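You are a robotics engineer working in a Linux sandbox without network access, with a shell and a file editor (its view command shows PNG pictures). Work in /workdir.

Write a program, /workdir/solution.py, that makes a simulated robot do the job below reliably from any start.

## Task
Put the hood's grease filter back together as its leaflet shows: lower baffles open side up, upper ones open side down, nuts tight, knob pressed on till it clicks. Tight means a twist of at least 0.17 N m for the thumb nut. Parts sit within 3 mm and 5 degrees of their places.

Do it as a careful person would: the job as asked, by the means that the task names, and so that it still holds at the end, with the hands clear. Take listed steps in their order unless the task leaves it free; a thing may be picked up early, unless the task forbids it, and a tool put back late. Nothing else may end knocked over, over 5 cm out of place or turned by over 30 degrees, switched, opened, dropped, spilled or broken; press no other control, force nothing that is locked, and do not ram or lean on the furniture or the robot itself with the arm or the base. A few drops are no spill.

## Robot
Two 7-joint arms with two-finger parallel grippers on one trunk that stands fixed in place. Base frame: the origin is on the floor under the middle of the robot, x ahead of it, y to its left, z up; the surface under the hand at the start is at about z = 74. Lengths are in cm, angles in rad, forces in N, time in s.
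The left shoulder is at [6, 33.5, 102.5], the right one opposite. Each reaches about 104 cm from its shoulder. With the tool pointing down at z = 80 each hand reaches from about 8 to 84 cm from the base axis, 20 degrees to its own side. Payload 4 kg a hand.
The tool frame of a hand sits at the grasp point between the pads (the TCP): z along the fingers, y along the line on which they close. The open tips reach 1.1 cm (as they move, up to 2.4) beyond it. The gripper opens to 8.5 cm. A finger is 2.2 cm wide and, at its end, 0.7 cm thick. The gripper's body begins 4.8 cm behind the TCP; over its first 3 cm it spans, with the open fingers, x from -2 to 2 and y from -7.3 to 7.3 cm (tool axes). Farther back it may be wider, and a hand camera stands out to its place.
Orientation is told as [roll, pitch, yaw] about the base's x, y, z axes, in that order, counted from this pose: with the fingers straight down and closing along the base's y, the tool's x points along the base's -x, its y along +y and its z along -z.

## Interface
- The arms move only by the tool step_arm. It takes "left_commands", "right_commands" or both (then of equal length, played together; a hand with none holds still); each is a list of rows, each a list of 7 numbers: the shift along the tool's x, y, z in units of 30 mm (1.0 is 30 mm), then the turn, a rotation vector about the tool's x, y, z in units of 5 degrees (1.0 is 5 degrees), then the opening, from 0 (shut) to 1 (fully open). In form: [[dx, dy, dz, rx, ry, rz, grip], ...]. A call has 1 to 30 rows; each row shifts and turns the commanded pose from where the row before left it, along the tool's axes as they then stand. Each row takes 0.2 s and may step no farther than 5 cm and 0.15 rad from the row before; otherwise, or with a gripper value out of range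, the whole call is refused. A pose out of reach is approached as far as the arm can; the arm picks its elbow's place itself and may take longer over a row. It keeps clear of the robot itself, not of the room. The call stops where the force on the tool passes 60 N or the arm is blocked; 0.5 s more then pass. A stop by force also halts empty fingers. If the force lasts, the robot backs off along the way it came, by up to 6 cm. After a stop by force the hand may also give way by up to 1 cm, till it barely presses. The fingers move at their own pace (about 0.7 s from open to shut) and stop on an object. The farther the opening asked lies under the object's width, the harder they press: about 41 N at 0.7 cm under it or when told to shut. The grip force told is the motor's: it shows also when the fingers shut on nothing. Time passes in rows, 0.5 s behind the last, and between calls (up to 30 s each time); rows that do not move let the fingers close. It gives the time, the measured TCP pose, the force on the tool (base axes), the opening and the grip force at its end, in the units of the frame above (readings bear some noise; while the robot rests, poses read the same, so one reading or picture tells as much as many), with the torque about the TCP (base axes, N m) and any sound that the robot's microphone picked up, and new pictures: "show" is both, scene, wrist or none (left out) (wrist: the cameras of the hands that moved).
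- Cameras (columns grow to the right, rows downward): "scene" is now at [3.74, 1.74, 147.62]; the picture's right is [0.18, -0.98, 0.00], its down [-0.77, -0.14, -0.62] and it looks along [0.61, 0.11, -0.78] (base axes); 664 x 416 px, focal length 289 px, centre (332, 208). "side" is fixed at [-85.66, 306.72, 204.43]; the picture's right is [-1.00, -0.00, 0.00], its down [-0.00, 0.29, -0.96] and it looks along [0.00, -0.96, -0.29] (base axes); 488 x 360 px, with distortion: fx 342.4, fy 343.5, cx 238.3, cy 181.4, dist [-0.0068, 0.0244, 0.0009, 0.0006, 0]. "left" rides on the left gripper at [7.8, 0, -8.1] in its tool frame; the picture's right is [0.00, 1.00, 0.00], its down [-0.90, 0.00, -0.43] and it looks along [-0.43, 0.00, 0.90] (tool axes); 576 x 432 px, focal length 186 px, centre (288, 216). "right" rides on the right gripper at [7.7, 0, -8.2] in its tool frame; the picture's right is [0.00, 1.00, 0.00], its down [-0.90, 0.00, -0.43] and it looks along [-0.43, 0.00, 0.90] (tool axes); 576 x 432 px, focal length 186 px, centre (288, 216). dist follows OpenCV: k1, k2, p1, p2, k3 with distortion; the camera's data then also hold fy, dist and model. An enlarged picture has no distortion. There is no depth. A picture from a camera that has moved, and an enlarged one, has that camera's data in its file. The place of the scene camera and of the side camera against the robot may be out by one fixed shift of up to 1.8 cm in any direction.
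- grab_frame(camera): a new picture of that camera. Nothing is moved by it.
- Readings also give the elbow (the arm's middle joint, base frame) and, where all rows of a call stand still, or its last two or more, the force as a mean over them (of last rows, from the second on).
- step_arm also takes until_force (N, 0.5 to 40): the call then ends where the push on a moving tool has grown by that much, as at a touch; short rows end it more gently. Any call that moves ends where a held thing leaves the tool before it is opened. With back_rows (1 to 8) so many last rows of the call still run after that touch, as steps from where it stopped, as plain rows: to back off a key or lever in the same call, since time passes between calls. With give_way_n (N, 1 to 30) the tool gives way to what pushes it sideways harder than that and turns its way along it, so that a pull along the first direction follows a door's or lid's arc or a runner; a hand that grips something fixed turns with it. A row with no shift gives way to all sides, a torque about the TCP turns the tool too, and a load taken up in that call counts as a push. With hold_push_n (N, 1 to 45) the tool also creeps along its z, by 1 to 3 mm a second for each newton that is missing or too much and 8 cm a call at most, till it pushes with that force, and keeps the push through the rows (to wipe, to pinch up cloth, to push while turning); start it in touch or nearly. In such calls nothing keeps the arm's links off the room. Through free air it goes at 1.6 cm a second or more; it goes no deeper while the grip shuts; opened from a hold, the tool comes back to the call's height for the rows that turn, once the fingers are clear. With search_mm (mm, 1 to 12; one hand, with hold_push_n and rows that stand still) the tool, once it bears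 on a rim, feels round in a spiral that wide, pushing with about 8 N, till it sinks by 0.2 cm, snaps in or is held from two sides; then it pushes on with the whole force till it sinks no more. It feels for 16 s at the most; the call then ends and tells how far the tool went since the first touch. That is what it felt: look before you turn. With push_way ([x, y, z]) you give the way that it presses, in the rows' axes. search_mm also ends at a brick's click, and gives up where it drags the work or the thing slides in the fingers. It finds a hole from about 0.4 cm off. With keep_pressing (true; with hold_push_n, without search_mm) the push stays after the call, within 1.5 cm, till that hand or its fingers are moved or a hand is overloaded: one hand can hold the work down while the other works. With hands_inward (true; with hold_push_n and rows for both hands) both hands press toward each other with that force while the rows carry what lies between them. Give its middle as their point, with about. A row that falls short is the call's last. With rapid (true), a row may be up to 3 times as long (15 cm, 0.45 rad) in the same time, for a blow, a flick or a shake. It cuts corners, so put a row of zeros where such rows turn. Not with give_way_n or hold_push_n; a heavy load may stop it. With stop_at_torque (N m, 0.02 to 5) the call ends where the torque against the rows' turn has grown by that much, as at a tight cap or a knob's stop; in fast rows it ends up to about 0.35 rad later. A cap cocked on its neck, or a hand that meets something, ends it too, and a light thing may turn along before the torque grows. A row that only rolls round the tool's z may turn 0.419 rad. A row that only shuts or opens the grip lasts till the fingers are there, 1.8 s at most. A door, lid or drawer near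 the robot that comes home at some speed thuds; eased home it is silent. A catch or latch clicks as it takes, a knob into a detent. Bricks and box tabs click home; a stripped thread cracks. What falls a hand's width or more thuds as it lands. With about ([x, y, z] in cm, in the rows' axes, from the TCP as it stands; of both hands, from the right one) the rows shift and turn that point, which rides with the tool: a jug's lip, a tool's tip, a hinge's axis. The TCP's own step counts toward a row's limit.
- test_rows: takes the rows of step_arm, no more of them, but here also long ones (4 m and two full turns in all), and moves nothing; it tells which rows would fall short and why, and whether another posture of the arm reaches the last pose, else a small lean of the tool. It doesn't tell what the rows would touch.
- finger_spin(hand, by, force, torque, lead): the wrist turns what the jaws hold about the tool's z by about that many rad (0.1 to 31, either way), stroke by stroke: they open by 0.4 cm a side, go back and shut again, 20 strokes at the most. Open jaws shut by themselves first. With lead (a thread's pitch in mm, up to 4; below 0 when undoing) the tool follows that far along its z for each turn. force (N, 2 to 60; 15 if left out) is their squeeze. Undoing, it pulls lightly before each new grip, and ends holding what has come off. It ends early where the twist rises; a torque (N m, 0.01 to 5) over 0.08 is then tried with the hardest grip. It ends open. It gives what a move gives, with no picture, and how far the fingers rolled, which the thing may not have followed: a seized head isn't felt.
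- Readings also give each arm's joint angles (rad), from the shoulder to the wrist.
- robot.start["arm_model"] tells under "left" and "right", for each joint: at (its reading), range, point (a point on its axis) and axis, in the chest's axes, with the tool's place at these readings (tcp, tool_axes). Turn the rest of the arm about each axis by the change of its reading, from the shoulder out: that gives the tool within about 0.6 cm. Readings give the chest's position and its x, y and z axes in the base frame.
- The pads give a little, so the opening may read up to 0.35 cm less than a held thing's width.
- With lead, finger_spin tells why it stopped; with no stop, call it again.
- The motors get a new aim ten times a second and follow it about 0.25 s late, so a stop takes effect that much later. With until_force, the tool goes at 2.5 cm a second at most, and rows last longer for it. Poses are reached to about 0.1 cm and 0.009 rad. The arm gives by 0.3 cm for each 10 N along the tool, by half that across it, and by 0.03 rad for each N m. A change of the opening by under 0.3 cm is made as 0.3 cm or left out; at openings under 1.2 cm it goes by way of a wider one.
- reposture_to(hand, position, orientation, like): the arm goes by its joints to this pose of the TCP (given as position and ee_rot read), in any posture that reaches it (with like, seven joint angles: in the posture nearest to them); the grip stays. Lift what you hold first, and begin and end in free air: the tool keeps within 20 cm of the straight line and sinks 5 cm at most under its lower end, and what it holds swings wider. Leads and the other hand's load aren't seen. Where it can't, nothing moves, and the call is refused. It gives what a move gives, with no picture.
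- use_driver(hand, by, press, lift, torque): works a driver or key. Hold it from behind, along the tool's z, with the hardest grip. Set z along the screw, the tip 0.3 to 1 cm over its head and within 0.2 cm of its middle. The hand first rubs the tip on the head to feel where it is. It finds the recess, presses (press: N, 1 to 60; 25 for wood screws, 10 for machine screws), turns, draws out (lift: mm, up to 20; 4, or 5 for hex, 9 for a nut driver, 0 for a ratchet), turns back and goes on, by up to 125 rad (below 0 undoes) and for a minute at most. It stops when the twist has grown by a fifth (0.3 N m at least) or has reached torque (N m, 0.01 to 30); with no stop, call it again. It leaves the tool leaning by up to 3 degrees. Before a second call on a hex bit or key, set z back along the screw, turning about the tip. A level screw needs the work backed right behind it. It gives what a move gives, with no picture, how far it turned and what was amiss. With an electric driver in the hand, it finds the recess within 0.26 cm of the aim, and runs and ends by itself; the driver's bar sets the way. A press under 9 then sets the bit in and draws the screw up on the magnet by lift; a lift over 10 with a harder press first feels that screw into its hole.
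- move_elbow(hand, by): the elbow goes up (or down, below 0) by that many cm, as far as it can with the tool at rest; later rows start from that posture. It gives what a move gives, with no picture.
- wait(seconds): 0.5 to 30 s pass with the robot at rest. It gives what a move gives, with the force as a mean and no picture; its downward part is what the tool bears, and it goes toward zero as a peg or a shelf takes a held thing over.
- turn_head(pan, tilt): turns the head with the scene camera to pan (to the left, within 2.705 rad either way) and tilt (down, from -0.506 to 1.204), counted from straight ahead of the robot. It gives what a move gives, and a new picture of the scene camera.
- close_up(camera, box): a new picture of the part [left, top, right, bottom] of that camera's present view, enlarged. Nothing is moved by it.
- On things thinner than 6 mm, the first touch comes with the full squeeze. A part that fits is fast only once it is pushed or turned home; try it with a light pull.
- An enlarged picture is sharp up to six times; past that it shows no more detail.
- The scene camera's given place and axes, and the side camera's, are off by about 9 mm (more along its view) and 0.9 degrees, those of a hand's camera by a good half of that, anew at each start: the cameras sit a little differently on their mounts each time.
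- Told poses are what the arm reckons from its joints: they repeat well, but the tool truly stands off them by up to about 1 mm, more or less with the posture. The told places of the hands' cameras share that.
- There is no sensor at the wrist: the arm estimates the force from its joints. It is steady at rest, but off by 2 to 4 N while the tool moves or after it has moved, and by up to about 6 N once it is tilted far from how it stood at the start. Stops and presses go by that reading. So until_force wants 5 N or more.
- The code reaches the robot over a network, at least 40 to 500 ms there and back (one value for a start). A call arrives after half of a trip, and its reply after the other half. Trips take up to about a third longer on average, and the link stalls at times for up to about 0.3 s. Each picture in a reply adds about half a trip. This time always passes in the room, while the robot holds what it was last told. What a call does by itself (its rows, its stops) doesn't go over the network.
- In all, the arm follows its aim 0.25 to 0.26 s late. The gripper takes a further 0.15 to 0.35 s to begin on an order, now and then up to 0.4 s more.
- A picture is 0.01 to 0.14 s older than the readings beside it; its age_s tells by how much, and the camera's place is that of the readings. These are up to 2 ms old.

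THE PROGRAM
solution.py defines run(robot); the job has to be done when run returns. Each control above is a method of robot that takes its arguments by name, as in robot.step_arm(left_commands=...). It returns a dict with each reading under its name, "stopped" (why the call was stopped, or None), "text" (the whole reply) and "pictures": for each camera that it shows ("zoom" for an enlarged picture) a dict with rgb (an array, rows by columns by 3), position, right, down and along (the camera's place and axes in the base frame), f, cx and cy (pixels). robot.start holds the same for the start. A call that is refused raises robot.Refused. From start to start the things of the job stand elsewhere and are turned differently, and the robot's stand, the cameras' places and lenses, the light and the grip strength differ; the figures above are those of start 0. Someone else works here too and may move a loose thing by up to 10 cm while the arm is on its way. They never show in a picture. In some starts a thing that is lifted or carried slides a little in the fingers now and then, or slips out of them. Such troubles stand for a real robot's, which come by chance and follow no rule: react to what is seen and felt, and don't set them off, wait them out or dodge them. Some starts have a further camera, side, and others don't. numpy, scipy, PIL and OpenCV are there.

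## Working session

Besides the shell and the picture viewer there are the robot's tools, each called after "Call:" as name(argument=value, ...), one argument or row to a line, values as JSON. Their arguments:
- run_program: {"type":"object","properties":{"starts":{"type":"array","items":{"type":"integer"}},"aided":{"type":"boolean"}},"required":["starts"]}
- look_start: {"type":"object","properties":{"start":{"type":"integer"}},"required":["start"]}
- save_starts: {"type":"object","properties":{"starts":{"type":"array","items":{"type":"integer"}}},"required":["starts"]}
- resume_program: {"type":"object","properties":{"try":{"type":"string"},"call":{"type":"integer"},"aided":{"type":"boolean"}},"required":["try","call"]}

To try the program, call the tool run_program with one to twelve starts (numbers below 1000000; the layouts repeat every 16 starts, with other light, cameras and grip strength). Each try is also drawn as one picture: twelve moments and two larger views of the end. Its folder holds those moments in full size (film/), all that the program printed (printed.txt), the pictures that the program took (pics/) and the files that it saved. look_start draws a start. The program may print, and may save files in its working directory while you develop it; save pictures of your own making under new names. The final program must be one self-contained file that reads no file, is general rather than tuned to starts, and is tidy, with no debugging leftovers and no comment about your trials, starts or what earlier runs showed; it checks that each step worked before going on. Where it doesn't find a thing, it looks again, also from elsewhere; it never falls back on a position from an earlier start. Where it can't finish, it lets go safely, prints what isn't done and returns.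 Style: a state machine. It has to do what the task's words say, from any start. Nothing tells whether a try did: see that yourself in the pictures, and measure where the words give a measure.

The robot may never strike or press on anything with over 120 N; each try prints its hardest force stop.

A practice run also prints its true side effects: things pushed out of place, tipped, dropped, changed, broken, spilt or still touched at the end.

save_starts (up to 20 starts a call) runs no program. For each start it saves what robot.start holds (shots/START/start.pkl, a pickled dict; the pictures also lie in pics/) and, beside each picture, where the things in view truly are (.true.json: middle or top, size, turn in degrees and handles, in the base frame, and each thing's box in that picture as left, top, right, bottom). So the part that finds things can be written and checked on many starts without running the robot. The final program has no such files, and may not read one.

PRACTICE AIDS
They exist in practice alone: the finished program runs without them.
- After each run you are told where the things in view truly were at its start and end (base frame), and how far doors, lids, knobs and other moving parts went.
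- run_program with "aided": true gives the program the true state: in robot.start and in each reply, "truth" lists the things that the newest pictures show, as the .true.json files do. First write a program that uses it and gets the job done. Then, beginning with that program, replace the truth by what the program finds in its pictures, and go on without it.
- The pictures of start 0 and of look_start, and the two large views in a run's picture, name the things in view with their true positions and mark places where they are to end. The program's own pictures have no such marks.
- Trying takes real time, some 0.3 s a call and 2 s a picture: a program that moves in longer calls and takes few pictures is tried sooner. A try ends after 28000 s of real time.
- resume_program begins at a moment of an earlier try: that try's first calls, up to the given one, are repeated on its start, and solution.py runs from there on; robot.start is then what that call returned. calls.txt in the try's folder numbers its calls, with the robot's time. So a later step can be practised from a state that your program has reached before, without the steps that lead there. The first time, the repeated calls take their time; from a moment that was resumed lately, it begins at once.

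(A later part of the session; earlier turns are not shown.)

Call:
run_program(
  starts=[0,2,4,6,7,8,10,11],
)

```text
start 0: the program ran to its end; ended at 102 s after 57 calls; force stops 0; side effects: none; picture: runs/010_start0/film.png
truly, at the start (base frame, cm): filter frame middle [70.5, 1.5, 77.2], turned -90.0 degrees; baffle middle [70.0, 19.0, 75.8], turned -90.0 degrees; baffle middle [70.0, 24.6, 75.8], turned -90.0 degrees; baffle middle [70.0, 30.2, 75.8], turned -90.0 degrees; baffle middle [72.6, 35.8, 75.8], turned -94.0 degrees; baffle middle [60.8, 46.6, 75.5], turned 102.0 degrees; baffle middle [70.0, -16.0, 75.8], turned 90.0 degrees; baffle middle [70.0, -21.8, 75.8], turned 90.0 degrees; baffle middle [70.0, -27.6, 75.8], turned 90.0 degrees; baffle middle [70.0, -33.4, 75.8], turned 90.0 degrees; clamp bar middle [56.2, 16.5, 75.6], turned -90.0 degrees; clamp bar middle [56.2, -13.5, 75.6], turned -90.0 degrees; thumb nut middle [44.2, 0.9, 74.7], turned 177.0 degrees; thumb nut middle [50.8, 15.5, 75.9], turned -90.0 degrees; thumb nut middle [44.9, -4.5, 74.7], turned 25.0 degrees; thumb nut middle [46.6, -10.4, 75.1], turned 62.0 degrees
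truly, at the end (base frame, cm): filter frame middle [70.5, 1.5, 77.2], turned -90.0 degrees; baffle middle [70.0, 19.0, 75.8], turned -90.0 degrees; baffle middle [70.0, 24.6, 75.8], turned -90.0 degrees; baffle middle [70.0, 30.2, 75.8], turned -90.0 degrees; baffle middle [72.6, 35.8, 75.8], turned -94.0 degrees; baffle middle [60.8, 46.6, 75.5], turned 102.0 degrees; baffle middle [70.0, -16.0, 75.8], turned 90.0 degrees; baffle middle [70.0, -21.8, 75.8], turned 90.0 degrees; baffle middle [70.0, -27.6, 75.8], turned 90.0 degrees; baffle middle [70.0, -33.4, 75.8], turned 90.0 degrees; clamp bar middle [56.2, 16.5, 75.6], turned -90.0 degrees; clamp bar middle [56.2, -13.5, 75.6], turned -90.0 degrees; thumb nut middle [44.2, 0.9, 74.7], turned 177.0 degrees; thumb nut middle [50.8, 15.5, 75.9], turned -90.0 degrees; thumb nut middle [44.9, -4.5, 74.7], turned 25.0 degrees; thumb nut middle [46.6, -10.4, 75.1], turned 62.0 degrees
4, 0.001, 0.001] d=[0.506, -0.233, 0.617, -0.003, 0.002, 0.003]
    fit#7 v10 FRAME q=0.82 at [70.138, 2.027, 75.953, 0.005, -0.006, 0.0] d=[-0.355, 0.53, 0.759, 0.006, -0.004, 0.002]
    fit#8 v11 FRAME q=0.81 at [71.02, 2.011, 75.828, -0.004, -0.004, 0.002] d=[0.526, 0.516, 0.633, -0.003, -0.003, 0.003]
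CAL right [0.533, 0.098, 0.765, -0.005, -0.005, 0.001] [70.467, 1.586, 75.189, 0.0, -0.001, -0.001] True
  [39] t=80.4 r step_a n=13  p=[63.89, -26.52, 103.27] r=[-0.001, 0.246, 3.138] F=[-0.5, -0.9, 2.0] w=8.53 g=0.1 ey=-34.5 j7=-0.262 
  [41] t=83.3 r step_a n=11  p=[43.36, -20.5, 103.34] r=[-0.004, 0.051, 3.136] F=[-0.7, 0.6, 0.8] w=8.53 g=0.2 ey=-33.19 j7=-0.422 
  [43] t=86.2 r step_a n=11  p=[45.39, 1.53, 103.36] r=[-0.004, 0.051, 3.136] F=[0.1, 0.6, 0.7] w=8.53 g=0.0 ey=-23.3 j7=-0.908 
  [45] test every row is in reach
  [46] test every row is in reach
  [47] test every row is in reach
  [48] test right hand would fall short: row 8, 9, 10, 11, 12, 13 (row 8: joint 4 at its end (1 is at the shoulder); short by 3.4 cm and 0.0 rad; no clear posture reaches the last pose from here)
  [49] t=88.2 r step_a n=5  p=[45.49, 1.53, 103.35] r=[-0.004, 0.051, 3.136] F=[0.0, 0.7, 1.4] w=8.53 g=0.0 ey=-23.29 j7=-0.906 
[ 45.372   1.601 103.397]
  [50] t=89.7 r step_a n=5  p=[45.49, 1.53, 103.35] r=[-0.004, 0.051, 3.136] F=[-0.1, 0.7, 1.4] w=8.53 g=0.0 ey=-23.31 j7=-0.906 
[ 45.397   1.616 103.397]
  [51] t=91.3 r step_a n=5  p=[45.49, 1.53, 103.35] r=[-0.004, 0.051, 3.136] F=[-0.1, 0.7, 1.3] w=8.53 g=0.1 ey=-23.31 j7=-0.906 
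[ 45.422   1.631 103.397]
  [52] t=92.8 r step_a n=5  p=[45.49, 1.53, 103.35] r=[-0.004, 0.051, 3.136] F=[0.0, 0.5, 1.4] w=8.53 g=0.0 ey=-23.31 j7=-0.906 
[ 45.447   1.646 103.397]
  [53] t=94.4 r step_a n=5  p=[45.49, 1.53, 103.35] r=[-0.004, 0.051, 3.136] F=[-0.1, 0.7, 1.3] w=8.53 g=0.1 ey=-23.31 j7=-0.906 
[ 45.472   1.661 103.397]
  [54] t=96.0 r step_a n=5  p=[45.57, 1.53, 103.34] r=[-0.004, 0.051, 3.136] F=[0.2, -0.1, 1.0] w=8.53 g=0.0 ey=-23.22 j7=-0.904 
[ 45.497   1.676 103.397]
  [55] t=97.5 r step_a n=5  p=[45.57, 1.53, 103.34] r=[-0.004, 0.051, 3.136] F=[0.3, -0.2, 1.0] w=8.53 g=0.0 ey=-23.22 j7=-0.904 
[ 45.522   1.691 103.397]
  [56] t=99.1 r step_a n=5  p=[45.57, 1.54, 103.34] r=[-0.004, 0.051, 3.136] F=[0.2, 0.0, 1.0] w=8.53 g=0.1 ey=-23.22 j7=-0.904 
[ 45.547   1.706 103.397]
  [57] t=102.2 r step_a n=12  p=[34.93, -37.14, 106.33] r=[-0.003, 0.004, 3.135] F=[-0.1, 0.1, 1.2] w=8.53 g=0.1 ey=-33.21 j7=0.15 
real time 89 cpu 7

start 2: the program ran to its end; ended at 103 s after 57 calls; force stops 0; side effects: none; picture: runs/010_start2/film.png
truly, at the start (base frame, cm): filter frame middle [70.5, 6.5, 77.2], turned -90.0 degrees; baffle middle [70.0, 24.0, 75.8], turned -90.0 degrees; baffle middle [70.0, 29.6, 75.8], turned -90.0 degrees; baffle middle [70.0, 35.2, 75.8], turned -90.0 degrees; baffle middle [70.0, 40.8, 75.8], turned -90.0 degrees; baffle middle [72.7, 53.1, 74.6], turned 86.0 degrees; baffle middle [70.0, -11.0, 75.8], turned 90.0 degrees; baffle middle [70.0, -16.8, 75.8], turned 90.0 degrees; baffle middle [70.0, -22.6, 75.8], turned 90.0 degrees; baffle middle [70.0, -28.4, 75.8], turned 90.0 degrees; clamp bar middle [56.2, 21.5, 75.6], turned -90.0 degrees; clamp bar middle [56.2, -8.5, 75.6], turned -90.0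 degrees; thumb nut middle [50.8, 13.5, 75.9], turned -90.0 degrees; thumb nut middle [41.0, 15.2, 74.7], turned -16.0 degrees; thumb nut middle [45.2, 1.2, 74.7], turned -13.0 degrees; thumb nut middle [46.7, -12.4, 75.2], turned -95.0 degrees
truly, at the end (base frame, cm): filter frame middle [70.5, 6.5, 77.2], turned -90.0 degrees; baffle middle [70.0, 24.0, 75.8], turned -90.0 degrees; baffle middle [70.0, 29.6, 75.8], turned -90.0 degrees; baffle middle [70.0, 35.2, 75.8], turned -90.0 degrees; baffle middle [70.0, 40.8, 75.8], turned -90.0 degrees; baffle middle [72.7, 53.1, 74.6], turned 86.0 degrees; baffle middle [70.0, -11.0, 75.8], turned 90.0 degrees; baffle middle [70.0, -16.8, 75.8], turned 90.0 degrees; baffle middle [70.0, -22.6, 75.8], turned 90.0 degrees; baffle middle [70.0, -28.4, 75.8], turned 90.0 degrees; clamp bar middle [56.2, 21.5, 75.6], turned -90.0 degrees; clamp bar middle [56.2, -8.5, 75.6], turned -90.0 degrees; thumb nut middle [50.8, 13.5, 75.9], turned -90.0 degrees; thumb nut middle [41.0, 15.2, 74.7], turned -16.0 degrees; thumb nut middle [45.2, 1.2, 74.7], turned -13.0 degrees; thumb nut middle [46.7, -12.4, 75.2], turned -95.0 degrees
 -0.009, -0.006] d=[0.782, 0.374, -0.381, 0.003, -0.007, -0.011]
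    fit#7 v10 FRAME q=0.86 at [69.784, 6.323, 74.578, 0.001, 0.004, -0.004] d=[-0.747, -0.286, -0.611, 0.0, 0.007, -0.008]
    fit#8 v11 FRAME q=0.86 at [70.17, 7.159, 74.716, 0.007, -0.002, -0.007] d=[-0.358, 0.548, -0.475, 0.006, 0.0, -0.011]
CAL right [0.576, -0.165, -0.615, 0.002, 0.009, 0.003] [70.641, 6.39, 75.186, 0.001, -0.003, -0.006] True
  [39] t=80.8 r step_a n=13  p=[64.12, -21.78, 103.19] r=[0.0, 0.244, 3.138] F=[-0.7, 0.5, 2.1] w=8.51 g=0.2 ey=-30.8 j7=-0.3 
  [41] t=83.7 r step_a n=11  p=[43.59, -15.7, 103.26] r=[0.002, 0.051, -3.141] F=[-0.3, -0.2, -0.8] w=8.51 g=0.1 ey=-30.71 j7=-0.51 
  [43] t=86.5 r step_a n=11  p=[45.62, 6.26, 103.24] r=[0.002, 0.052, -3.141] F=[0.0, 0.4, 1.3] w=8.51 g=0.1 ey=-18.4 j7=-0.894 
  [45] test every row is in reach
  [46] test every row is in reach
  [47] test every row is in reach
  [48] test right hand would fall short: row 7, 8, 9, 10, 11, 12, 13 (row 7: joint 4 at its end (1 is at the shoulder); short by 0.9 cm and 0.0 rad; no clear posture reaches the last pose from here)
  [49] t=88.5 r step_a n=5  p=[45.72, 6.29, 103.27] r=[0.002, 0.052, -3.141] F=[-0.1, 1.1, 1.8] w=8.51 g=0.0 ey=-18.41 j7=-0.894 
[ 45.546   6.405 103.397]
  [50] t=90.0 r step_a n=5  p=[45.72, 6.29, 103.28] r=[0.002, 0.052, -3.141] F=[-0.2, 1.0, 1.6] w=8.51 g=0.0 ey=-18.41 j7=-0.894 
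[ 45.571   6.42  103.397]
  [51] t=91.6 r step_a n=5  p=[45.72, 6.29, 103.27] r=[0.002, 0.052, -3.141] F=[0.0, 1.0, 1.7] w=8.51 g=0.1 ey=-18.41 j7=-0.894 
[ 45.596   6.435 103.397]
  [52] t=93.2 r step_a n=5  p=[45.72, 6.29, 103.27] r=[0.002, 0.052, -3.141] F=[-0.1, 1.1, 1.6] w=8.51 g=0.0 ey=-18.41 j7=-0.894 
[ 45.621   6.45  103.397]
  [53] t=94.7 r step_a n=5  p=[45.76, 6.32, 103.3] r=[0.002, 0.052, -3.141] F=[-0.3, 1.1, -1.0] w=8.51 g=0.2 ey=-18.3 j7=-0.892 
[ 45.646   6.465 103.397]
  [54] t=96.3 r step_a n=5  p=[45.76, 6.32, 103.3] r=[0.002, 0.052, -3.141] F=[-0.5, 0.9, -0.9] w=8.51 g=0.1 ey=-18.3 j7=-0.892 
[ 45.671   6.48  103.397]
  [55] t=97.9 r step_a n=5  p=[45.76, 6.32, 103.31] r=[0.002, 0.052, -3.141] F=[-0.4, 1.1, -1.0] w=8.51 g=0.0 ey=-18.3 j7=-0.892 
[ 45.696   6.495 103.397]
  [56] t=99.4 r step_a n=5  p=[45.85, 6.32, 103.3] r=[0.002, 0.052, -3.141] F=[-1.4, 0.5, -0.4] w=8.51 g=0.0 ey=-18.31 j7=-0.89 
[ 45.721   6.51  103.397]
  [57] t=102.7 r step_a n=13  p=[35.04, -37.2, 106.38] r=[-0.003, 0.002, 3.14] F=[-0.1, 2.6, 1.7] w=8.51 g=0.1 ey=-33.49 j7=0.148 
real time 92 cpu 7

start 4: the program ran to its end; ended at 117 s after 57 calls; force stops 0; side effects: none; picture: runs/010_start4/film.png
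truly, at the start (base frame, cm): filter frame middle [70.5, 6.5, 77.2], turned -90.0 degrees; baffle middle [70.0, 24.0, 75.8], turned -90.0 degrees; baffle middle [70.0, 29.6, 75.8], turned -90.0 degrees; baffle middle [72.4, 36.3, 75.8], turned -89.0 degrees; baffle middle [70.0, 40.8, 75.8], turned -90.0 degrees; baffle middle [70.3, 49.3, 75.8], turned 71.0 degrees; baffle middle [70.0, -11.0, 75.8], turned 90.0 degrees; baffle middle [70.0, -16.8, 75.8], turned 90.0 degrees; baffle middle [70.0, -22.6, 75.8], turned 90.0 degrees; baffle middle [70.0, -28.4, 75.8], turned 90.0 degrees; clamp bar middle [56.2, 21.5, 75.6], turned -90.0 degrees; clamp bar middle [56.2, -8.5, 75.6], turned -90.0 degrees; thumb nut middle [45.0, 20.5, 74.7], turned -121.0 degrees; thumb nut middle [50.8, 20.5, 75.9], turned -90.0 degrees; thumb nut middle [44.0, 6.1, 74.7], turned 101.0 degrees; thumb nut middle [48.1, -5.0, 75.9], turned -46.0 degrees
truly, at the end (base frame, cm): filter frame middle [70.5, 6.5, 77.2], turned -90.0 degrees; baffle middle [70.0, 24.0, 75.8], turned -90.0 degrees; baffle middle [70.0, 29.6, 75.8], turned -90.0 degrees; baffle middle [72.4, 36.3, 75.8], turned -89.0 degrees; baffle middle [70.0, 40.8, 75.8], turned -90.0 degrees; baffle middle [70.3, 49.3, 75.8], turned 71.0 degrees; baffle middle [70.0, -11.0, 75.8], turned 90.0 degrees; baffle middle [70.0, -16.8, 75.8], turned 90.0 degrees; baffle middle [70.0, -22.6, 75.8], turned 90.0 degrees; baffle middle [70.0, -28.4, 75.8], turned 90.0 degrees; clamp bar middle [56.2, 21.5, 75.6], turned -90.0 degrees; clamp bar middle [56.2, -8.5, 75.6], turned -90.0 degrees; thumb nut middle [45.0, 20.5, 74.7], turned -121.0 degrees; thumb nut middle [50.8, 20.5, 75.9], turned -90.0 degrees; thumb nut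 middle [44.0, 6.1, 74.7], turned 101.0 degrees; thumb nut middle [48.1, -5.0, 75.9], turned -46.0 degrees
6, 6.39, 75.621, -0.0, -0.008, -0.0] d=[0.553, -0.149, 0.413, 0.001, -0.007, 0.002]
    fit#7 v10 FRAME q=0.83 at [70.224, 7.033, 75.66, 0.008, 0.009, 0.002] d=[-0.221, 0.493, 0.453, 0.009, 0.009, 0.004]
    fit#8 v11 FRAME q=0.86 at [70.935, 7.034, 75.577, 0.009, -0.002, -0.0] d=[0.49, 0.495, 0.37, 0.01, -0.002, 0.001]
CAL right [0.191, 0.124, 0.432, -0.004, 0.007, 0.004] [70.53, 6.639, 75.21, 0.0, 0.001, -0.001] True
  [39] t=90.2 r step_a n=13  p=[63.99, -21.49, 103.28] r=[-0.002, 0.248, 3.136] F=[1.7, 0.4, 0.4] w=8.53 g=0.1 ey=-32.59 j7=-0.375 
  [41] t=93.6 r step_a n=11  p=[43.47, -15.41, 103.36] r=[0.002, 0.054, 3.142] F=[-0.4, -0.9, -0.3] w=8.53 g=0.1 ey=-32.1 j7=-0.578 
  [43] t=97.0 r step_a n=11  p=[45.51, 6.55, 103.43] r=[0.001, 0.047, 3.14] F=[0.4, 0.1, 0.2] w=8.53 g=0.0 ey=-19.49 j7=-0.97 
  [45] test every row is in reach
  [46] test every row is in reach
  [47] test every row is in reach
  [48] test right hand would fall short: row 7, 8, 9, 10, 11, 12, 13 (row 7: joint 4 at its end (1 is at the shoulder); short by 0.9 cm and 0.0 rad; no clear posture reaches the last pose from here)
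  [49] t=100.5 r step_a n=5  p=[45.51, 6.55, 103.44] r=[0.001, 0.047, 3.14] F=[0.4, 0.1, 0.3] w=8.53 g=0.1 ey=-19.49 j7=-0.97 
[ 45.435   6.654 103.397]
  [50] t=102.3 r step_a n=5  p=[45.61, 6.57, 103.44] r=[0.001, 0.047, 3.14] F=[0.0, 0.4, 0.6] w=8.53 g=0.1 ey=-19.51 j7=-0.969 
[ 45.46    6.669 103.397]
  [51] t=104.1 r step_a n=5  p=[45.61, 6.57, 103.44] r=[0.001, 0.047, 3.14] F=[0.0, 0.5, 0.5] w=8.53 g=0.1 ey=-19.51 j7=-0.969 
[ 45.485   6.684 103.397]
  [52] t=105.8 r step_a n=5  p=[45.61, 6.57, 103.44] r=[0.001, 0.047, 3.14] F=[0.0, 0.5, 0.5] w=8.53 g=0.1 ey=-19.51 j7=-0.969 
[ 45.51    6.699 103.397]
  [53] t=107.6 r step_a n=5  p=[45.61, 6.57, 103.44] r=[0.001, 0.047, 3.14] F=[0.0, 0.5, 0.5] w=8.53 g=0.0 ey=-19.51 j7=-0.969 
[ 45.535   6.714 103.397]
  [54] t=109.4 r step_a n=5  p=[45.61, 6.57, 103.44] r=[0.001, 0.047, 3.14] F=[0.0, 0.5, 0.5] w=8.53 g=0.0 ey=-19.51 j7=-0.969 
[ 45.56    6.729 103.397]
  [55] t=111.1 r step_a n=5  p=[45.71, 6.68, 103.44] r=[0.001, 0.047, 3.14] F=[-0.3, 0.1, 0.4] w=8.53 g=0.0 ey=-19.4 j7=-0.969 
[ 45.585   6.744 103.397]
  [56] t=112.9 r step_a n=5  p=[45.71, 6.68, 103.45] r=[0.001, 0.047, 3.14] F=[-0.2, 0.1, 0.4] w=8.53 g=0.0 ey=-19.4 j7=-0.969 
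[ 45.61    6.759 103.397]
  [57] t=116.4 r step_a n=13  p=[35.04, -37.16, 106.48] r=[-0.003, 0.005, 3.141] F=[-0.6, 2.8, 0.3] w=8.53 g=0.1 ey=-33.21 j7=0.157 
real time 100 cpu 7

start 6: the program ran to its end; ended at 104 s after 57 calls; force stops 0; side effects: none; picture: runs/010_start6/film.png
truly, at the start (base frame, cm): filter frame middle [70.8, 1.7, 77.2], turned -90.0 degrees; baffle middle [70.3, 19.2, 75.8], turned -90.0 degrees; baffle middle [70.3, 24.8, 75.8], turned -90.0 degrees; baffle middle [70.3, 30.4, 75.8], turned -90.0 degrees; baffle middle [70.3, 36.0, 75.8], turned -90.0 degrees; baffle middle [70.3, 41.6, 75.8], turned -90.0 degrees; baffle middle [70.4, -15.8, 75.8], turned 90.0 degrees; baffle middle [70.4, -21.6, 75.8], turned 90.0 degrees; baffle middle [70.4, -27.4, 75.8], turned 90.0 degrees; baffle middle [70.4, -33.2, 75.8], turned 90.0 degrees; clamp bar middle [56.5, 16.7, 75.6], turned -90.0 degrees; clamp bar middle [56.6, -13.3, 75.6], turned -90.0 degrees; thumb nut middle [41.6, 8.8, 74.7], turned -138.0 degrees; thumb nut middle [45.3, -6.2, 74.7], turned -89.0 degrees; thumb nut middle [44.6, 16.9, 74.7], turned 76.0 degrees; thumb nut middle [58.0, -33.3, 75.9], turned 110.0 degrees
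truly, at the end (base frame, cm): filter frame middle [70.8, 1.7, 77.2], turned -90.0 degrees; baffle middle [70.3, 19.2, 75.8], turned -90.0 degrees; baffle middle [70.3, 24.8, 75.8], turned -90.0 degrees; baffle middle [70.3, 30.4, 75.8], turned -90.0 degrees; baffle middle [70.3, 36.0, 75.8], turned -90.0 degrees; baffle middle [70.3, 41.6, 75.8], turned -90.0 degrees; baffle middle [70.4, -15.8, 75.8], turned 90.0 degrees; baffle middle [70.4, -21.6, 75.8], turned 90.0 degrees; baffle middle [70.4, -27.4, 75.8], turned 90.0 degrees; baffle middle [70.4, -33.2, 75.8], turned 90.0 degrees; clamp bar middle [56.5, 16.7, 75.6], turned -90.0 degrees; clamp bar middle [56.6, -13.3, 75.6], turned -90.0 degrees; thumb nut middle [41.6, 8.8, 74.7], turned -138.0 degrees; thumb nut middle [45.3, -6.2, 74.7], turned -89.0 degrees; thumb nut middle [44.6, 16.9, 74.7], turned 76.0 degrees; thumb nut middle [58.0, -33.3, 75.9], turned 110.0 degrees
 75.004, 0.002, -0.006, 0.005] d=[0.462, 0.005, -0.179, 0.003, -0.004, 0.002]
    fit#7 v10 FRAME q=0.82 at [70.732, 2.129, 75.02, 0.003, 0.001, 0.006] d=[-0.086, 0.434, -0.162, 0.005, 0.003, 0.003]
    fit#8 v11 FRAME q=0.80 at [71.152, 2.075, 74.959, 0.004, -0.003, 0.005] d=[0.334, 0.379, -0.224, 0.006, -0.001, 0.002]
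CAL right [0.195, 0.243, -0.119, -0.001, 0.003, 0.005] [70.948, 1.797, 75.173, 0.0, -0.002, 0.001] True
  [39] t=82.0 r step_a n=13  p=[64.46, -26.36, 103.31] r=[0.0, 0.25, 3.136] F=[1.1, 0.5, -0.8] w=8.53 g=0.0 ey=-34.8 j7=-0.283 
  [41] t=84.9 r step_a n=11  p=[43.93, -20.31, 103.41] r=[0.002, 0.047, 3.14] F=[0.9, -0.9, -0.5] w=8.53 g=0.0 ey=-33.32 j7=-0.436 
  [43] t=87.8 r step_a n=11  p=[45.97, 1.68, 103.39] r=[0.002, 0.047, 3.14] F=[2.2, -2.9, -0.1] w=8.53 g=0.1 ey=-23.0 j7=-0.904 
  [45] test every row is in reach
  [46] test every row is in reach
  [47] test every row is in reach
  [48] test right hand would fall short: row 8, 9, 10, 11, 12, 13 (row 8: joint 4 at its end (1 is at the shoulder); short by 4.0 cm and 0.0 rad; no clear posture reaches the last pose from here)
  [49] t=90.0 r step_a n=5  p=[45.97, 1.68, 103.39] r=[0.002, 0.047, 3.14] F=[2.1, -3.0, -0.2] w=8.53 g=0.2 ey=-23.0 j7=-0.904 
[ 45.853   1.812 103.397]
  [50] t=91.5 r step_a n=5  p=[45.97, 1.68, 103.39] r=[0.002, 0.047, 3.14] F=[2.2, -2.9, -0.1] w=8.53 g=0.1 ey=-23.0 j7=-0.904 
[ 45.878   1.827 103.397]
  [51] t=93.1 r step_a n=5  p=[46.07, 1.68, 103.39] r=[0.002, 0.047, 3.14] F=[1.5, -2.1, 0.1] w=8.53 g=0.1 ey=-23.01 j7=-0.904 
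[ 45.903   1.842 103.397]
  [52] t=94.7 r step_a n=5  p=[46.07, 1.68, 103.39] r=[0.002, 0.047, 3.14] F=[1.6, -2.2, 0.2] w=8.53 g=0.1 ey=-23.01 j7=-0.904 
[ 45.928   1.857 103.397]
  [53] t=96.2 r step_a n=5  p=[46.07, 1.68, 103.39] r=[0.002, 0.047, 3.14] F=[1.5, -2.2, 0.1] w=8.53 g=0.1 ey=-23.01 j7=-0.904 
[ 45.953   1.872 103.397]
  [54] t=97.8 r step_a n=5  p=[46.07, 1.68, 103.39] r=[0.002, 0.047, 3.14] F=[1.6, -2.1, 0.1] w=8.53 g=0.1 ey=-23.01 j7=-0.904 
[ 45.978   1.887 103.397]
  [55] t=99.3 r step_a n=5  p=[46.12, 1.74, 103.43] r=[0.002, 0.047, 3.14] F=[1.5, -1.8, -0.4] w=8.53 g=0.1 ey=-23.01 j7=-0.902 
[ 46.003   1.902 103.397]
  [56] t=100.9 r step_a n=5  p=[46.12, 1.74, 103.42] r=[0.002, 0.047, 3.14] F=[1.5, -1.9, -0.4] w=8.53 g=0.0 ey=-23.01 j7=-0.902 
[ 46.028   1.917 103.397]
  [57] t=104.0 r step_a n=12  p=[34.98, -37.12, 106.5] r=[-0.003, 0.001, 3.138] F=[-0.3, 0.1, -1.0] w=8.53 g=0.1 ey=-33.21 j7=0.152 
real time 92 cpu 8

start 7: the program ran to its end; ended at 110 s after 57 calls; force stops 0; side effects: none; picture: runs/010_start7/film.png
truly, at the start (base frame, cm): filter frame middle [75.5, -3.5, 77.2], turned -90.0 degrees; baffle middle [75.0, 14.0, 75.8], turned -90.0 degrees; baffle middle [75.0, 19.6, 75.8], turned -90.0 degrees; baffle middle [75.0, 25.2, 75.8], turned -90.0 degrees; baffle middle [75.0, 30.8, 75.8], turned -90.0 degrees; baffle middle [75.0, 36.4, 75.8], turned -90.0 degrees; baffle middle [75.0, -21.0, 75.8], turned 90.0 degrees; baffle middle [75.0, -26.8, 75.8], turned 90.0 degrees; baffle middle [75.0, -32.6, 75.8], turned 90.0 degrees; baffle middle [75.0, -38.4, 75.8], turned 90.0 degrees; clamp bar middle [61.2, 11.5, 75.6], turned -90.0 degrees; clamp bar middle [62.2, -26.6, 75.6], turned 95.0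 degrees; thumb nut middle [48.7, 5.1, 74.7], turned 66.0 degrees; thumb nut middle [46.9, -7.7, 74.7], turned 153.0 degrees; thumb nut middle [46.2, -1.6, 74.7], turned -155.0 degrees; thumb nut middle [53.7, -23.3, 75.9], turned -85.0 degrees
truly, at the end (base frame, cm): filter frame middle [75.5, -3.5, 77.2], turned -90.0 degrees; baffle middle [75.0, 14.0, 75.8], turned -90.0 degrees; baffle middle [75.0, 19.6, 75.8], turned -90.0 degrees; baffle middle [75.0, 25.2, 75.8], turned -90.0 degrees; baffle middle [75.0, 30.8, 75.8], turned -90.0 degrees; baffle middle [75.0, 36.4, 75.8], turned -90.0 degrees; baffle middle [75.0, -21.0, 75.8], turned 90.0 degrees; baffle middle [75.0, -26.8, 75.8], turned 90.0 degrees; baffle middle [75.0, -32.6, 75.8], turned 90.0 degrees; baffle middle [75.0, -38.4, 75.8], turned 90.0 degrees; clamp bar middle [61.2, 11.5, 75.6], turned -90.0 degrees; clamp bar middle [62.2, -26.6, 75.6], turned 95.0 degrees; thumb nut middle [48.7, 5.1, 74.7], turned 66.0 degrees; thumb nut middle [46.9, -7.7, 74.7], turned 153.0 degrees; thumb nut middle [46.2, -1.6, 74.7], turned -155.0 degrees; thumb nut middle [53.7, -23.3, 75.9], turned -85.0 degrees
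64, 74.847, 0.003, -0.006, -0.003] d=[0.879, 0.313, -0.35, 0.003, -0.005, -0.005]
    fit#7 v10 FRAME q=0.76 at [74.752, -3.337, 74.669, 0.003, 0.005, -0.003] d=[-0.712, 0.143, -0.525, 0.003, 0.007, -0.005]
    fit#8 v11 FRAME q=0.80 at [75.388, -2.651, 74.707, 0.01, -0.002, -0.006] d=[-0.075, 0.827, -0.488, 0.01, 0.0, -0.008]
CAL right [0.161, 0.128, -0.377, 0.002, 0.005, 0.001] [76.07, -3.282, 75.192, 0.0, -0.002, -0.003] True
  [39] t=86.3 r step_a n=13  p=[69.5, -31.31, 103.43] r=[0.001, 0.255, -3.14] F=[1.6, 0.0, 0.3] w=8.51 g=0.1 ey=-37.09 j7=-0.175 
  [41] t=89.5 r step_a n=11  p=[49.01, -25.3, 103.43] r=[0.0, 0.052, 3.138] F=[2.3, 0.6, -0.1] w=8.51 g=0.0 ey=-35.3 j7=-0.323 
  [43] t=92.7 r step_a n=11  p=[51.03, -3.28, 103.52] r=[0.0, 0.052, 3.138] F=[2.4, 1.1, -0.4] w=8.51 g=0.0 ey=-25.61 j7=-0.784 
  [45] test every row is in reach
  [46] test every row is in reach
  [47] test every row is in reach
  [48] test right hand would fall short: row 7, 8, 9, 10, 11, 12 (row 7: joint 4 at its end (1 is at the shoulder); short by 4.1 cm and 0.0 rad; no clear posture reaches the last pose from here)
  [49] t=95.4 r step_a n=5  p=[51.03, -3.29, 103.53] r=[0.0, 0.052, 3.138] F=[2.3, 1.2, -0.6] w=8.51 g=0.1 ey=-25.61 j7=-0.784 
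[ 50.975  -3.267 103.397]
  [50] t=97.1 r step_a n=5  p=[51.13, -3.31, 103.5] r=[0.0, 0.052, 3.138] F=[2.3, 1.0, -0.4] w=8.51 g=0.1 ey=-25.6 j7=-0.782 
[ 51.     -3.252 103.397]
  [51] t=98.8 r step_a n=5  p=[51.13, -3.31, 103.51] r=[0.0, 0.052, 3.138] F=[2.4, 0.8, -0.4] w=8.51 g=0.2 ey=-25.6 j7=-0.782 
[ 51.025  -3.237 103.397]
  [52] t=100.6 r step_a n=5  p=[51.12, -3.19, 103.53] r=[0.0, 0.052, 3.138] F=[2.5, 0.7, -0.4] w=8.51 g=0.1 ey=-25.5 j7=-0.784 
[ 51.05   -3.222 103.397]
  [53] t=102.3 r step_a n=5  p=[51.12, -3.19, 103.54] r=[0.0, 0.052, 3.138] F=[2.6, 0.7, -0.1] w=8.51 g=0.0 ey=-25.5 j7=-0.784 
[ 51.075  -3.207 103.397]
  [54] t=104.0 r step_a n=5  p=[51.12, -3.19, 103.54] r=[0.0, 0.052, 3.138] F=[2.7, 0.8, -0.3] w=8.51 g=0.1 ey=-25.5 j7=-0.784 
[ 51.1    -3.192 103.397]
  [55] t=105.6 r step_a n=5  p=[51.24, -3.18, 103.52] r=[0.0, 0.052, 3.138] F=[2.3, 1.2, -0.6] w=8.51 g=0.1 ey=-25.52 j7=-0.782 
[ 51.125  -3.177 103.397]
  [56] t=107.3 r step_a n=5  p=[51.22, -3.07, 103.51] r=[0.0, 0.052, 3.138] F=[2.3, 0.9, -0.8] w=8.51 g=0.2 ey=-25.39 j7=-0.784 
[ 51.15   -3.162 103.397]
  [57] t=110.2 r step_a n=11  p=[34.96, -36.97, 106.46] r=[-0.005, 0.004, 3.138] F=[3.2, 0.8, -0.2] w=8.51 g=0.0 ey=-33.01 j7=0.155 
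real time 93 cpu 6

start 8: the program ran to its end; ended at 106 s after 57 calls; force stops 0; side effects: none; picture: runs/010_start8/film.png
truly, at the start (base frame, cm): filter frame middle [74.5, -1.0, 77.2], turned -89.0 degrees; baffle middle [73.6, 16.5, 75.8], turned -89.0 degrees; baffle middle [73.6, 22.1, 75.8], turned -89.0 degrees; baffle middle [73.5, 27.7, 75.8], turned -89.0 degrees; baffle middle [73.4, 33.3, 75.8], turned -89.0 degrees; baffle middle [76.5, 43.6, 75.6], turned 84.0 degrees; baffle middle [74.3, -18.5, 75.8], turned 91.0 degrees; baffle middle [74.4, -24.3, 75.8], turned 91.0 degrees; baffle middle [74.5, -30.1, 75.8], turned 91.0 degrees; baffle middle [74.6, -35.9, 75.8], turned 91.0 degrees; clamp bar middle [59.9, 13.8, 75.6], turned -89.0 degrees; clamp bar middle [71.1, -43.9, 75.6], turned -5.0 degrees; thumb nut middle [47.1, 14.9, 74.7], turned 58.0 degrees; thumb nut middle [46.5, -1.6, 74.7], turned 2.0 degrees; thumb nut middle [46.1, 4.3, 74.7], turned -36.0 degrees; thumb nut middle [50.3, -17.2, 75.2], turned 94.0 degrees
truly, at the end (base frame, cm): filter frame middle [74.5, -1.0, 77.2], turned -89.0 degrees; baffle middle [73.6, 16.5, 75.8], turned -89.0 degrees; baffle middle [73.6, 22.1, 75.8], turned -89.0 degrees; baffle middle [73.5, 27.7, 75.8], turned -89.0 degrees; baffle middle [73.4, 33.3, 75.8], turned -89.0 degrees; baffle middle [76.5, 43.6, 75.6], turned 84.0 degrees; baffle middle [74.3, -18.5, 75.8], turned 91.0 degrees; baffle middle [74.4, -24.3, 75.8], turned 91.0 degrees; baffle middle [74.5, -30.1, 75.8], turned 91.0 degrees; baffle middle [74.6, -35.9, 75.8], turned 91.0 degrees; clamp bar middle [59.9, 13.8, 75.6], turned -89.0 degrees; clamp bar middle [71.1, -43.9, 75.6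], turned -5.0 degrees; thumb nut middle [47.1, 14.9, 74.7], turned 58.0 degrees; thumb nut middle [46.5, -1.6, 74.7], turned 2.0 degrees; thumb nut middle [46.1, 4.3, 74.7], turned -36.0 degrees; thumb nut middle [50.3, -17.2, 75.2], turned 94.0 degrees
 0.003, 0.018] d=[-0.36, -0.365, -0.502, -0.005, 0.005, 0.003]
    fit#7 v10 FRAME q=0.84 at [75.055, -0.677, 74.812, 0.001, -0.013, 0.018] d=[0.616, 0.279, -0.384, -0.0, -0.011, 0.002]
    fit#8 v11 FRAME q=0.83 at [74.76, -1.406, 74.762, -0.009, -0.006, 0.02] d=[0.31, -0.445, -0.432, -0.01, -0.004, 0.005]
CAL right [-0.032, 0.406, -0.278, -0.004, -0.012, -0.0] [74.417, -1.117, 75.198, 0.001, -0.002, 0.015] True
  [39] t=82.9 r step_a n=13  p=[67.81, -29.08, 103.3] r=[0.0, 0.25, 3.138] F=[-1.1, 0.1, 0.0] w=8.53 g=0.1 ey=-34.81 j7=-0.178 
  [41] t=85.9 r step_a n=11  p=[47.27, -23.06, 103.28] r=[0.003, 0.051, 3.14] F=[0.8, -0.4, 3.6] w=8.53 g=0.0 ey=-33.21 j7=-0.333 
  [43] t=89.0 r step_a n=11  p=[49.33, -1.05, 103.29] r=[0.001, 0.051, 3.14] F=[0.3, -0.5, 1.4] w=8.53 g=0.0 ey=-23.5 j7=-0.792 
  [45] test every row is in reach
  [46] test every row is in reach
  [47] test every row is in reach
  [48] test right hand would fall short: row 7, 8, 9, 10, 11, 12 (row 7: joint 4 at its end (1 is at the shoulder); short by 3.4 cm and 0.0 rad; no clear posture reaches the last pose from here)
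  [49] t=91.2 r step_a n=5  p=[49.38, -1.03, 103.31] r=[0.001, 0.051, 3.14] F=[-0.2, -1.0, 1.4] w=8.53 g=0.0 ey=-23.39 j7=-0.791 
[ 49.322  -1.102 103.397]
  [50] t=92.8 r step_a n=5  p=[49.38, -1.03, 103.3] r=[0.003, 0.051, 3.14] F=[-0.2, -0.9, 1.4] w=8.53 g=0.0 ey=-23.39 j7=-0.791 
[ 49.347  -1.087 103.397]
  [51] t=94.4 r step_a n=5  p=[49.38, -1.03, 103.31] r=[0.003, 0.051, 3.14] F=[-0.3, -1.0, 1.4] w=8.53 g=0.0 ey=-23.39 j7=-0.791 
[ 49.372  -1.072 103.397]
  [52] t=96.0 r step_a n=5  p=[49.47, -1.0, 103.28] r=[0.003, 0.051, 3.14] F=[-0.3, -1.2, 2.0] w=8.53 g=0.1 ey=-23.41 j7=-0.791 
[ 49.397  -1.057 103.397]
  [53] t=97.6 r step_a n=5  p=[49.47, -1.0, 103.28] r=[0.003, 0.051, 3.14] F=[-0.3, -1.2, 2.1] w=8.53 g=0.1 ey=-23.41 j7=-0.791 
[ 49.422  -1.042 103.397]
  [54] t=99.2 r step_a n=5  p=[49.47, -1.0, 103.28] r=[0.003, 0.051, 3.14] F=[-0.3, -1.2, 2.1] w=8.53 g=0.2 ey=-23.41 j7=-0.791 
[ 49.447  -1.027 103.397]
  [55] t=100.9 r step_a n=5  p=[49.47, -1.0, 103.28] r=[0.003, 0.051, 3.14] F=[-0.3, -1.2, 2.0] w=8.53 g=0.0 ey=-23.41 j7=-0.791 
[ 49.472  -1.012 103.397]
  [56] t=102.5 r step_a n=5  p=[49.46, -0.93, 103.29] r=[0.003, 0.051, 3.14] F=[-0.2, -1.7, 2.0] w=8.53 g=0.1 ey=-23.29 j7=-0.791 
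[ 49.497  -0.997 103.397]
  [57] t=105.7 r step_a n=12  p=[34.91, -36.93, 106.37] r=[-0.004, 0.002, -3.142] F=[-0.5, 1.5, 1.1] w=8.53 g=0.1 ey=-33.19 j7=0.148 
real time 95 cpu 7

start 10: the program ran to its end; ended at 112 s after 57 calls; force stops 0; side effects: none; picture: runs/010_start10/film.png
truly, at the start (base frame, cm): filter frame middle [75.2, 0.2, 77.2], turned -89.0 degrees; baffle middle [52.8, 26.3, 75.8], turned -14.0 degrees; baffle middle [74.4, 23.3, 75.8], turned -89.0 degrees; baffle middle [74.3, 28.9, 75.8], turned -89.0 degrees; baffle middle [74.2, 34.5, 75.8], turned -89.0 degrees; baffle middle [74.2, 40.1, 75.8], turned -89.0 degrees; baffle middle [75.0, -17.3, 75.8], turned 91.0 degrees; baffle middle [75.0, -23.1, 75.8], turned 91.0 degrees; baffle middle [75.1, -28.9, 75.8], turned 91.0 degrees; baffle middle [75.2, -34.7, 75.8], turned 91.0 degrees; clamp bar middle [60.7, 15.0, 75.6], turned -89.0 degrees; clamp bar middle [61.1, -15.0, 75.6], turned -89.0 degrees; thumb nut middle [55.4, 6.9, 75.9], turned -89.0 degrees; thumb nut middle [55.3, 13.9, 75.9], turned -89.0 degrees; thumb nut middle [48.4, 9.2, 74.7], turned 87.0 degrees; thumb nut middle [51.2, -12.1, 75.2], turned -89.0 degrees
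truly, at the end (base frame, cm): filter frame middle [75.2, 0.2, 77.2], turned -89.0 degrees; baffle middle [52.8, 26.3, 75.8], turned -14.0 degrees; baffle middle [74.4, 23.3, 75.8], turned -89.0 degrees; baffle middle [74.3, 28.9, 75.8], turned -89.0 degrees; baffle middle [74.2, 34.5, 75.8], turned -89.0 degrees; baffle middle [74.2, 40.1, 75.8], turned -89.0 degrees; baffle middle [75.0, -17.3, 75.8], turned 91.0 degrees; baffle middle [75.0, -23.1, 75.8], turned 91.0 degrees; baffle middle [75.1, -28.9, 75.8], turned 91.0 degrees; baffle middle [75.2, -34.7, 75.8], turned 91.0 degrees; clamp bar middle [60.7, 15.0, 75.6], turned -89.0 degrees; clamp bar middle [61.1, -15.0, 75.6], turned -89.0 degrees; thumb nut middle [55.4, 6.9, 75.9], turned -89.0 degrees; thumb nut middle [55.3, 13.9, 75.9], turned -89.0 degrees; thumb nut middle [48.4, 9.2, 74.7], turned 87.0 degrees; thumb nut middle [51.2, -12.1, 75.2], turned -89.0 degrees
 74.0, 0.001, 0.003, 0.015] d=[-0.138, 0.468, -1.192, 0.001, 0.005, -0.005]
    fit#7 v10 FRAME q=0.80 at [75.096, 0.185, 73.917, -0.001, -0.003, 0.015] d=[-0.194, -0.096, -1.275, -0.001, -0.001, -0.006]
    fit#8 v11 FRAME q=0.81 at [74.672, 0.399, 74.015, -0.0, 0.001, 0.015] d=[-0.613, 0.126, -1.176, -0.0, 0.002, -0.006]
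CAL right [0.0, 0.0, 0.0, 0.0, 0.0, 0.0] [75.286, 0.285, 75.192, 0.0, -0.001, 0.021] False
  [39] t=87.6 r step_a n=13  p=[68.68, -27.76, 103.37] r=[0.005, 0.246, 3.138] F=[-0.3, -0.5, 1.1] w=8.52 g=0.0 ey=-30.9 j7=-0.098 
  [41] t=90.8 r step_a n=11  p=[48.16, -21.69, 103.42] r=[0.004, 0.049, -3.14] F=[-0.8, -0.4, -1.1] w=8.52 g=0.0 ey=-30.51 j7=-0.279 
  [43] t=94.1 r step_a n=11  p=[50.17, 0.26, 103.37] r=[0.002, 0.051, 3.142] F=[0.2, -0.4, -0.7] w=8.52 g=0.1 ey=-20.12 j7=-0.693 
  [45] test every row is in reach
  [46] test every row is in reach
  [47] test every row is in reach
  [48] test right hand would fall short: row 7, 8, 9, 10, 11, 12 (row 7: joint 4 at its end (1 is at the shoulder); short by 4.5 cm and 0.017 rad; no clear posture reaches the last pose from here)
  [49] t=97.0 r step_a n=5  p=[50.17, 0.26, 103.37] r=[0.002, 0.051, 3.142] F=[0.1, -0.3, -0.9] w=8.52 g=0.1 ey=-20.12 j7=-0.693 
[ 50.191   0.3   103.397]
  [50] t=98.7 r step_a n=5  p=[50.22, 0.27, 103.41] r=[0.002, 0.051, 3.142] F=[-0.1, 0.9, 0.2] w=8.52 g=0.1 ey=-20.0 j7=-0.693 
[ 50.216   0.315 103.397]
  [51] t=100.4 r step_a n=5  p=[50.22, 0.28, 103.4] r=[0.002, 0.051, 3.142] F=[-0.1, 0.9, -0.2] w=8.52 g=0.1 ey=-19.99 j7=-0.693 
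[ 50.241   0.33  103.397]
  [52] t=102.1 r step_a n=5  p=[50.25, 0.27, 103.4] r=[0.002, 0.051, 3.142] F=[-0.2, 0.7, 0.1] w=8.52 g=0.0 ey=-19.99 j7=-0.693 
[ 50.266   0.345 103.397]
  [53] t=103.8 r step_a n=5  p=[50.29, 0.37, 103.41] r=[0.002, 0.051, 3.142] F=[-0.3, 0.6, -0.2] w=8.52 g=0.1 ey=-19.9 j7=-0.693 
[ 50.291   0.36  103.397]
  [54] t=105.5 r step_a n=5  p=[50.29, 0.37, 103.4] r=[0.002, 0.051, 3.142] F=[-0.6, 0.7, -0.1] w=8.52 g=0.1 ey=-19.9 j7=-0.693 
[ 50.316   0.375 103.397]
  [55] t=107.2 r step_a n=5  p=[50.29, 0.37, 103.4] r=[0.002, 0.051, 3.142] F=[-0.5, 0.7, 0.0] w=8.52 g=0.0 ey=-19.9 j7=-0.693 
[ 50.341   0.39  103.397]
  [56] t=108.9 r step_a n=5  p=[50.29, 0.37, 103.4] r=[0.002, 0.051, 3.142] F=[-0.6, 0.8, -0.2] w=8.52 g=0.1 ey=-19.9 j7=-0.693 
[ 50.366   0.405 103.397]
  [57] t=112.2 r step_a n=12  p=[34.89, -37.04, 106.5] r=[0.002, 0.0, 3.14] F=[0.0, 1.3, -0.7] w=8.52 g=0.0 ey=-33.63 j7=0.131 
real time 97 cpu 7

start 11: the program ran to its end; ended at 103 s after 57 calls; force stops 0; side effects: none; picture: runs/010_start11/film.png
truly, at the start (base frame, cm): filter frame middle [70.5, 1.5, 77.2], turned -90.0 degrees; baffle middle [70.0, 19.0, 75.8], turned -90.0 degrees; baffle middle [70.0, 24.6, 75.8], turned -90.0 degrees; baffle middle [70.0, 30.2, 75.8], turned -90.0 degrees; baffle middle [70.0, 35.8, 75.8], turned -90.0 degrees; baffle middle [72.5, 40.8, 75.8], turned -86.0 degrees; baffle middle [70.0, -16.0, 75.8], turned 90.0 degrees; baffle middle [70.0, -21.8, 75.8], turned 90.0 degrees; baffle middle [70.0, -27.6, 75.8], turned 90.0 degrees; baffle middle [70.0, -33.4, 75.8], turned 90.0 degrees; clamp bar middle [56.2, 16.5, 75.6], turned -90.0 degrees; clamp bar middle [66.3, -40.0, 75.6], turned -9.0 degrees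; thumb nut middle [42.9, 16.8, 74.7], turned 114.0 degrees; thumb nut middle [44.5, 0.6, 74.7], turned -136.0 degrees; thumb nut middle [44.3, -4.6, 74.7], turned 62.0 degrees; thumb nut middle [50.8, -14.7, 75.9], turned -73.0 degrees
truly, at the end (base frame, cm): filter frame middle [70.5, 1.5, 77.2], turned -90.0 degrees; baffle middle [70.0, 19.0, 75.8], turned -90.0 degrees; baffle middle [70.0, 24.6, 75.8], turned -90.0 degrees; baffle middle [70.0, 30.2, 75.8], turned -90.0 degrees; baffle middle [70.0, 35.8, 75.8], turned -90.0 degrees; baffle middle [72.5, 40.8, 75.8], turned -86.0 degrees; baffle middle [70.0, -16.0, 75.8], turned 90.0 degrees; baffle middle [70.0, -21.8, 75.8], turned 90.0 degrees; baffle middle [70.0, -27.6, 75.8], turned 90.0 degrees; baffle middle [70.0, -33.4, 75.8], turned 90.0 degrees; clamp bar middle [56.2, 16.5, 75.6], turned -90.0 degrees; clamp bar middle [66.3, -40.0, 75.6], turned -9.0 degrees; thumb nut middle [42.9, 16.8, 74.7], turned 114.0 degrees; thumb nut middle [44.5, 0.6, 74.7], turned -136.0 degrees; thumb nut middle [44.3, -4.6, 74.7], turned 62.0 degrees; thumb nut middle [50.8, -14.7, 75.9], turned -73.0 degrees
E q=0.81 at [70.725, 1.076, 74.461, 0.002, 0.002, -0.001] d=[0.152, -0.458, -0.739, 0.003, 0.004, -0.003]
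    fit#7 v10 FRAME q=0.82 at [70.58, 1.862, 74.555, -0.0, -0.005, -0.003] d=[0.008, 0.328, -0.644, 0.001, -0.004, -0.004]
    fit#8 v11 FRAME q=0.79 at [70.797, 1.494, 74.491, -0.006, -0.003, -0.002] d=[0.225, -0.04, -0.709, -0.005, -0.002, -0.003]
CAL right [0.0, 0.0, 0.0, 0.0, 0.0, 0.0] [70.571, 1.535, 75.2, -0.001, -0.001, 0.002] False
  [39] t=81.4 r step_a n=13  p=[63.96, -26.5, 103.42] r=[0.0, 0.25, -3.142] F=[2.2, 0.9, -1.2] w=8.51 g=0.1 ey=-36.82 j7=-0.34 
  [41] t=84.3 r step_a n=11  p=[43.41, -20.49, 103.46] r=[-0.004, 0.056, 3.138] F=[2.0, -1.2, 0.3] w=8.51 g=0.0 ey=-34.9 j7=-0.483 
  [43] t=87.2 r step_a n=11  p=[45.49, 1.57, 103.47] r=[0.0, 0.052, 3.138] F=[0.0, 1.1, -2.6] w=8.51 g=0.0 ey=-24.39 j7=-0.972 
  [45] test every row is in reach
  [46] test every row is in reach
  [47] test every row is in reach
  [48] test right hand would fall short: row 8, 9, 10, 11, 12, 13 (row 8: joint 4 at its end (1 is at the shoulder); short by 3.4 cm and 0.017 rad; no clear posture reaches the last pose from here)
  [49] t=89.2 r step_a n=5  p=[45.49, 1.57, 103.47] r=[0.0, 0.052, 3.138] F=[0.2, 1.0, -2.6] w=8.51 g=0.2 ey=-24.39 j7=-0.972 
[ 45.477   1.55  103.397]
  [50] t=90.8 r step_a n=5  p=[45.59, 1.56, 103.45] r=[0.0, 0.052, 3.138] F=[0.3, 1.6, -3.3] w=8.51 g=0.0 ey=-24.4 j7=-0.97 
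[ 45.502   1.565 103.397]
  [51] t=92.3 r step_a n=5  p=[45.59, 1.56, 103.45] r=[0.0, 0.052, 3.138] F=[0.1, 1.4, -3.6] w=8.51 g=0.0 ey=-24.4 j7=-0.97 
[ 45.527   1.58  103.397]
  [52] t=93.9 r step_a n=5  p=[45.59, 1.56, 103.45] r=[0.0, 0.052, 3.138] F=[0.2, 1.5, -3.3] w=8.51 g=0.0 ey=-24.4 j7=-0.97 
[ 45.552   1.595 103.397]
  [53] t=95.5 r step_a n=5  p=[45.59, 1.56, 103.45] r=[0.0, 0.052, 3.138] F=[0.1, 1.5, -3.4] w=8.51 g=0.0 ey=-24.4 j7=-0.97 
[ 45.577   1.61  103.397]
  [54] t=97.0 r step_a n=5  p=[45.59, 1.56, 103.45] r=[0.0, 0.052, 3.138] F=[0.1, 1.8, -3.5] w=8.51 g=0.1 ey=-24.4 j7=-0.97 
[ 45.602   1.625 103.397]
  [55] t=98.6 r step_a n=5  p=[45.64, 1.62, 103.5] r=[0.0, 0.052, 3.138] F=[0.7, 0.7, -3.6] w=8.51 g=0.0 ey=-24.41 j7=-0.97 
[ 45.627   1.64  103.397]
  [56] t=100.2 r step_a n=5  p=[45.64, 1.62, 103.5] r=[0.0, 0.052, 3.138] F=[0.4, 0.8, -3.3] w=8.51 g=0.1 ey=-24.41 j7=-0.97 
[ 45.652   1.655 103.397]
  [57] t=103.3 r step_a n=12  p=[34.87, -37.05, 106.46] r=[-0.003, 0.004, -3.142] F=[1.5, -0.6, -2.5] w=8.51 g=0.0 ey=-32.8 j7=0.164 
real time 92 cpu 7
```

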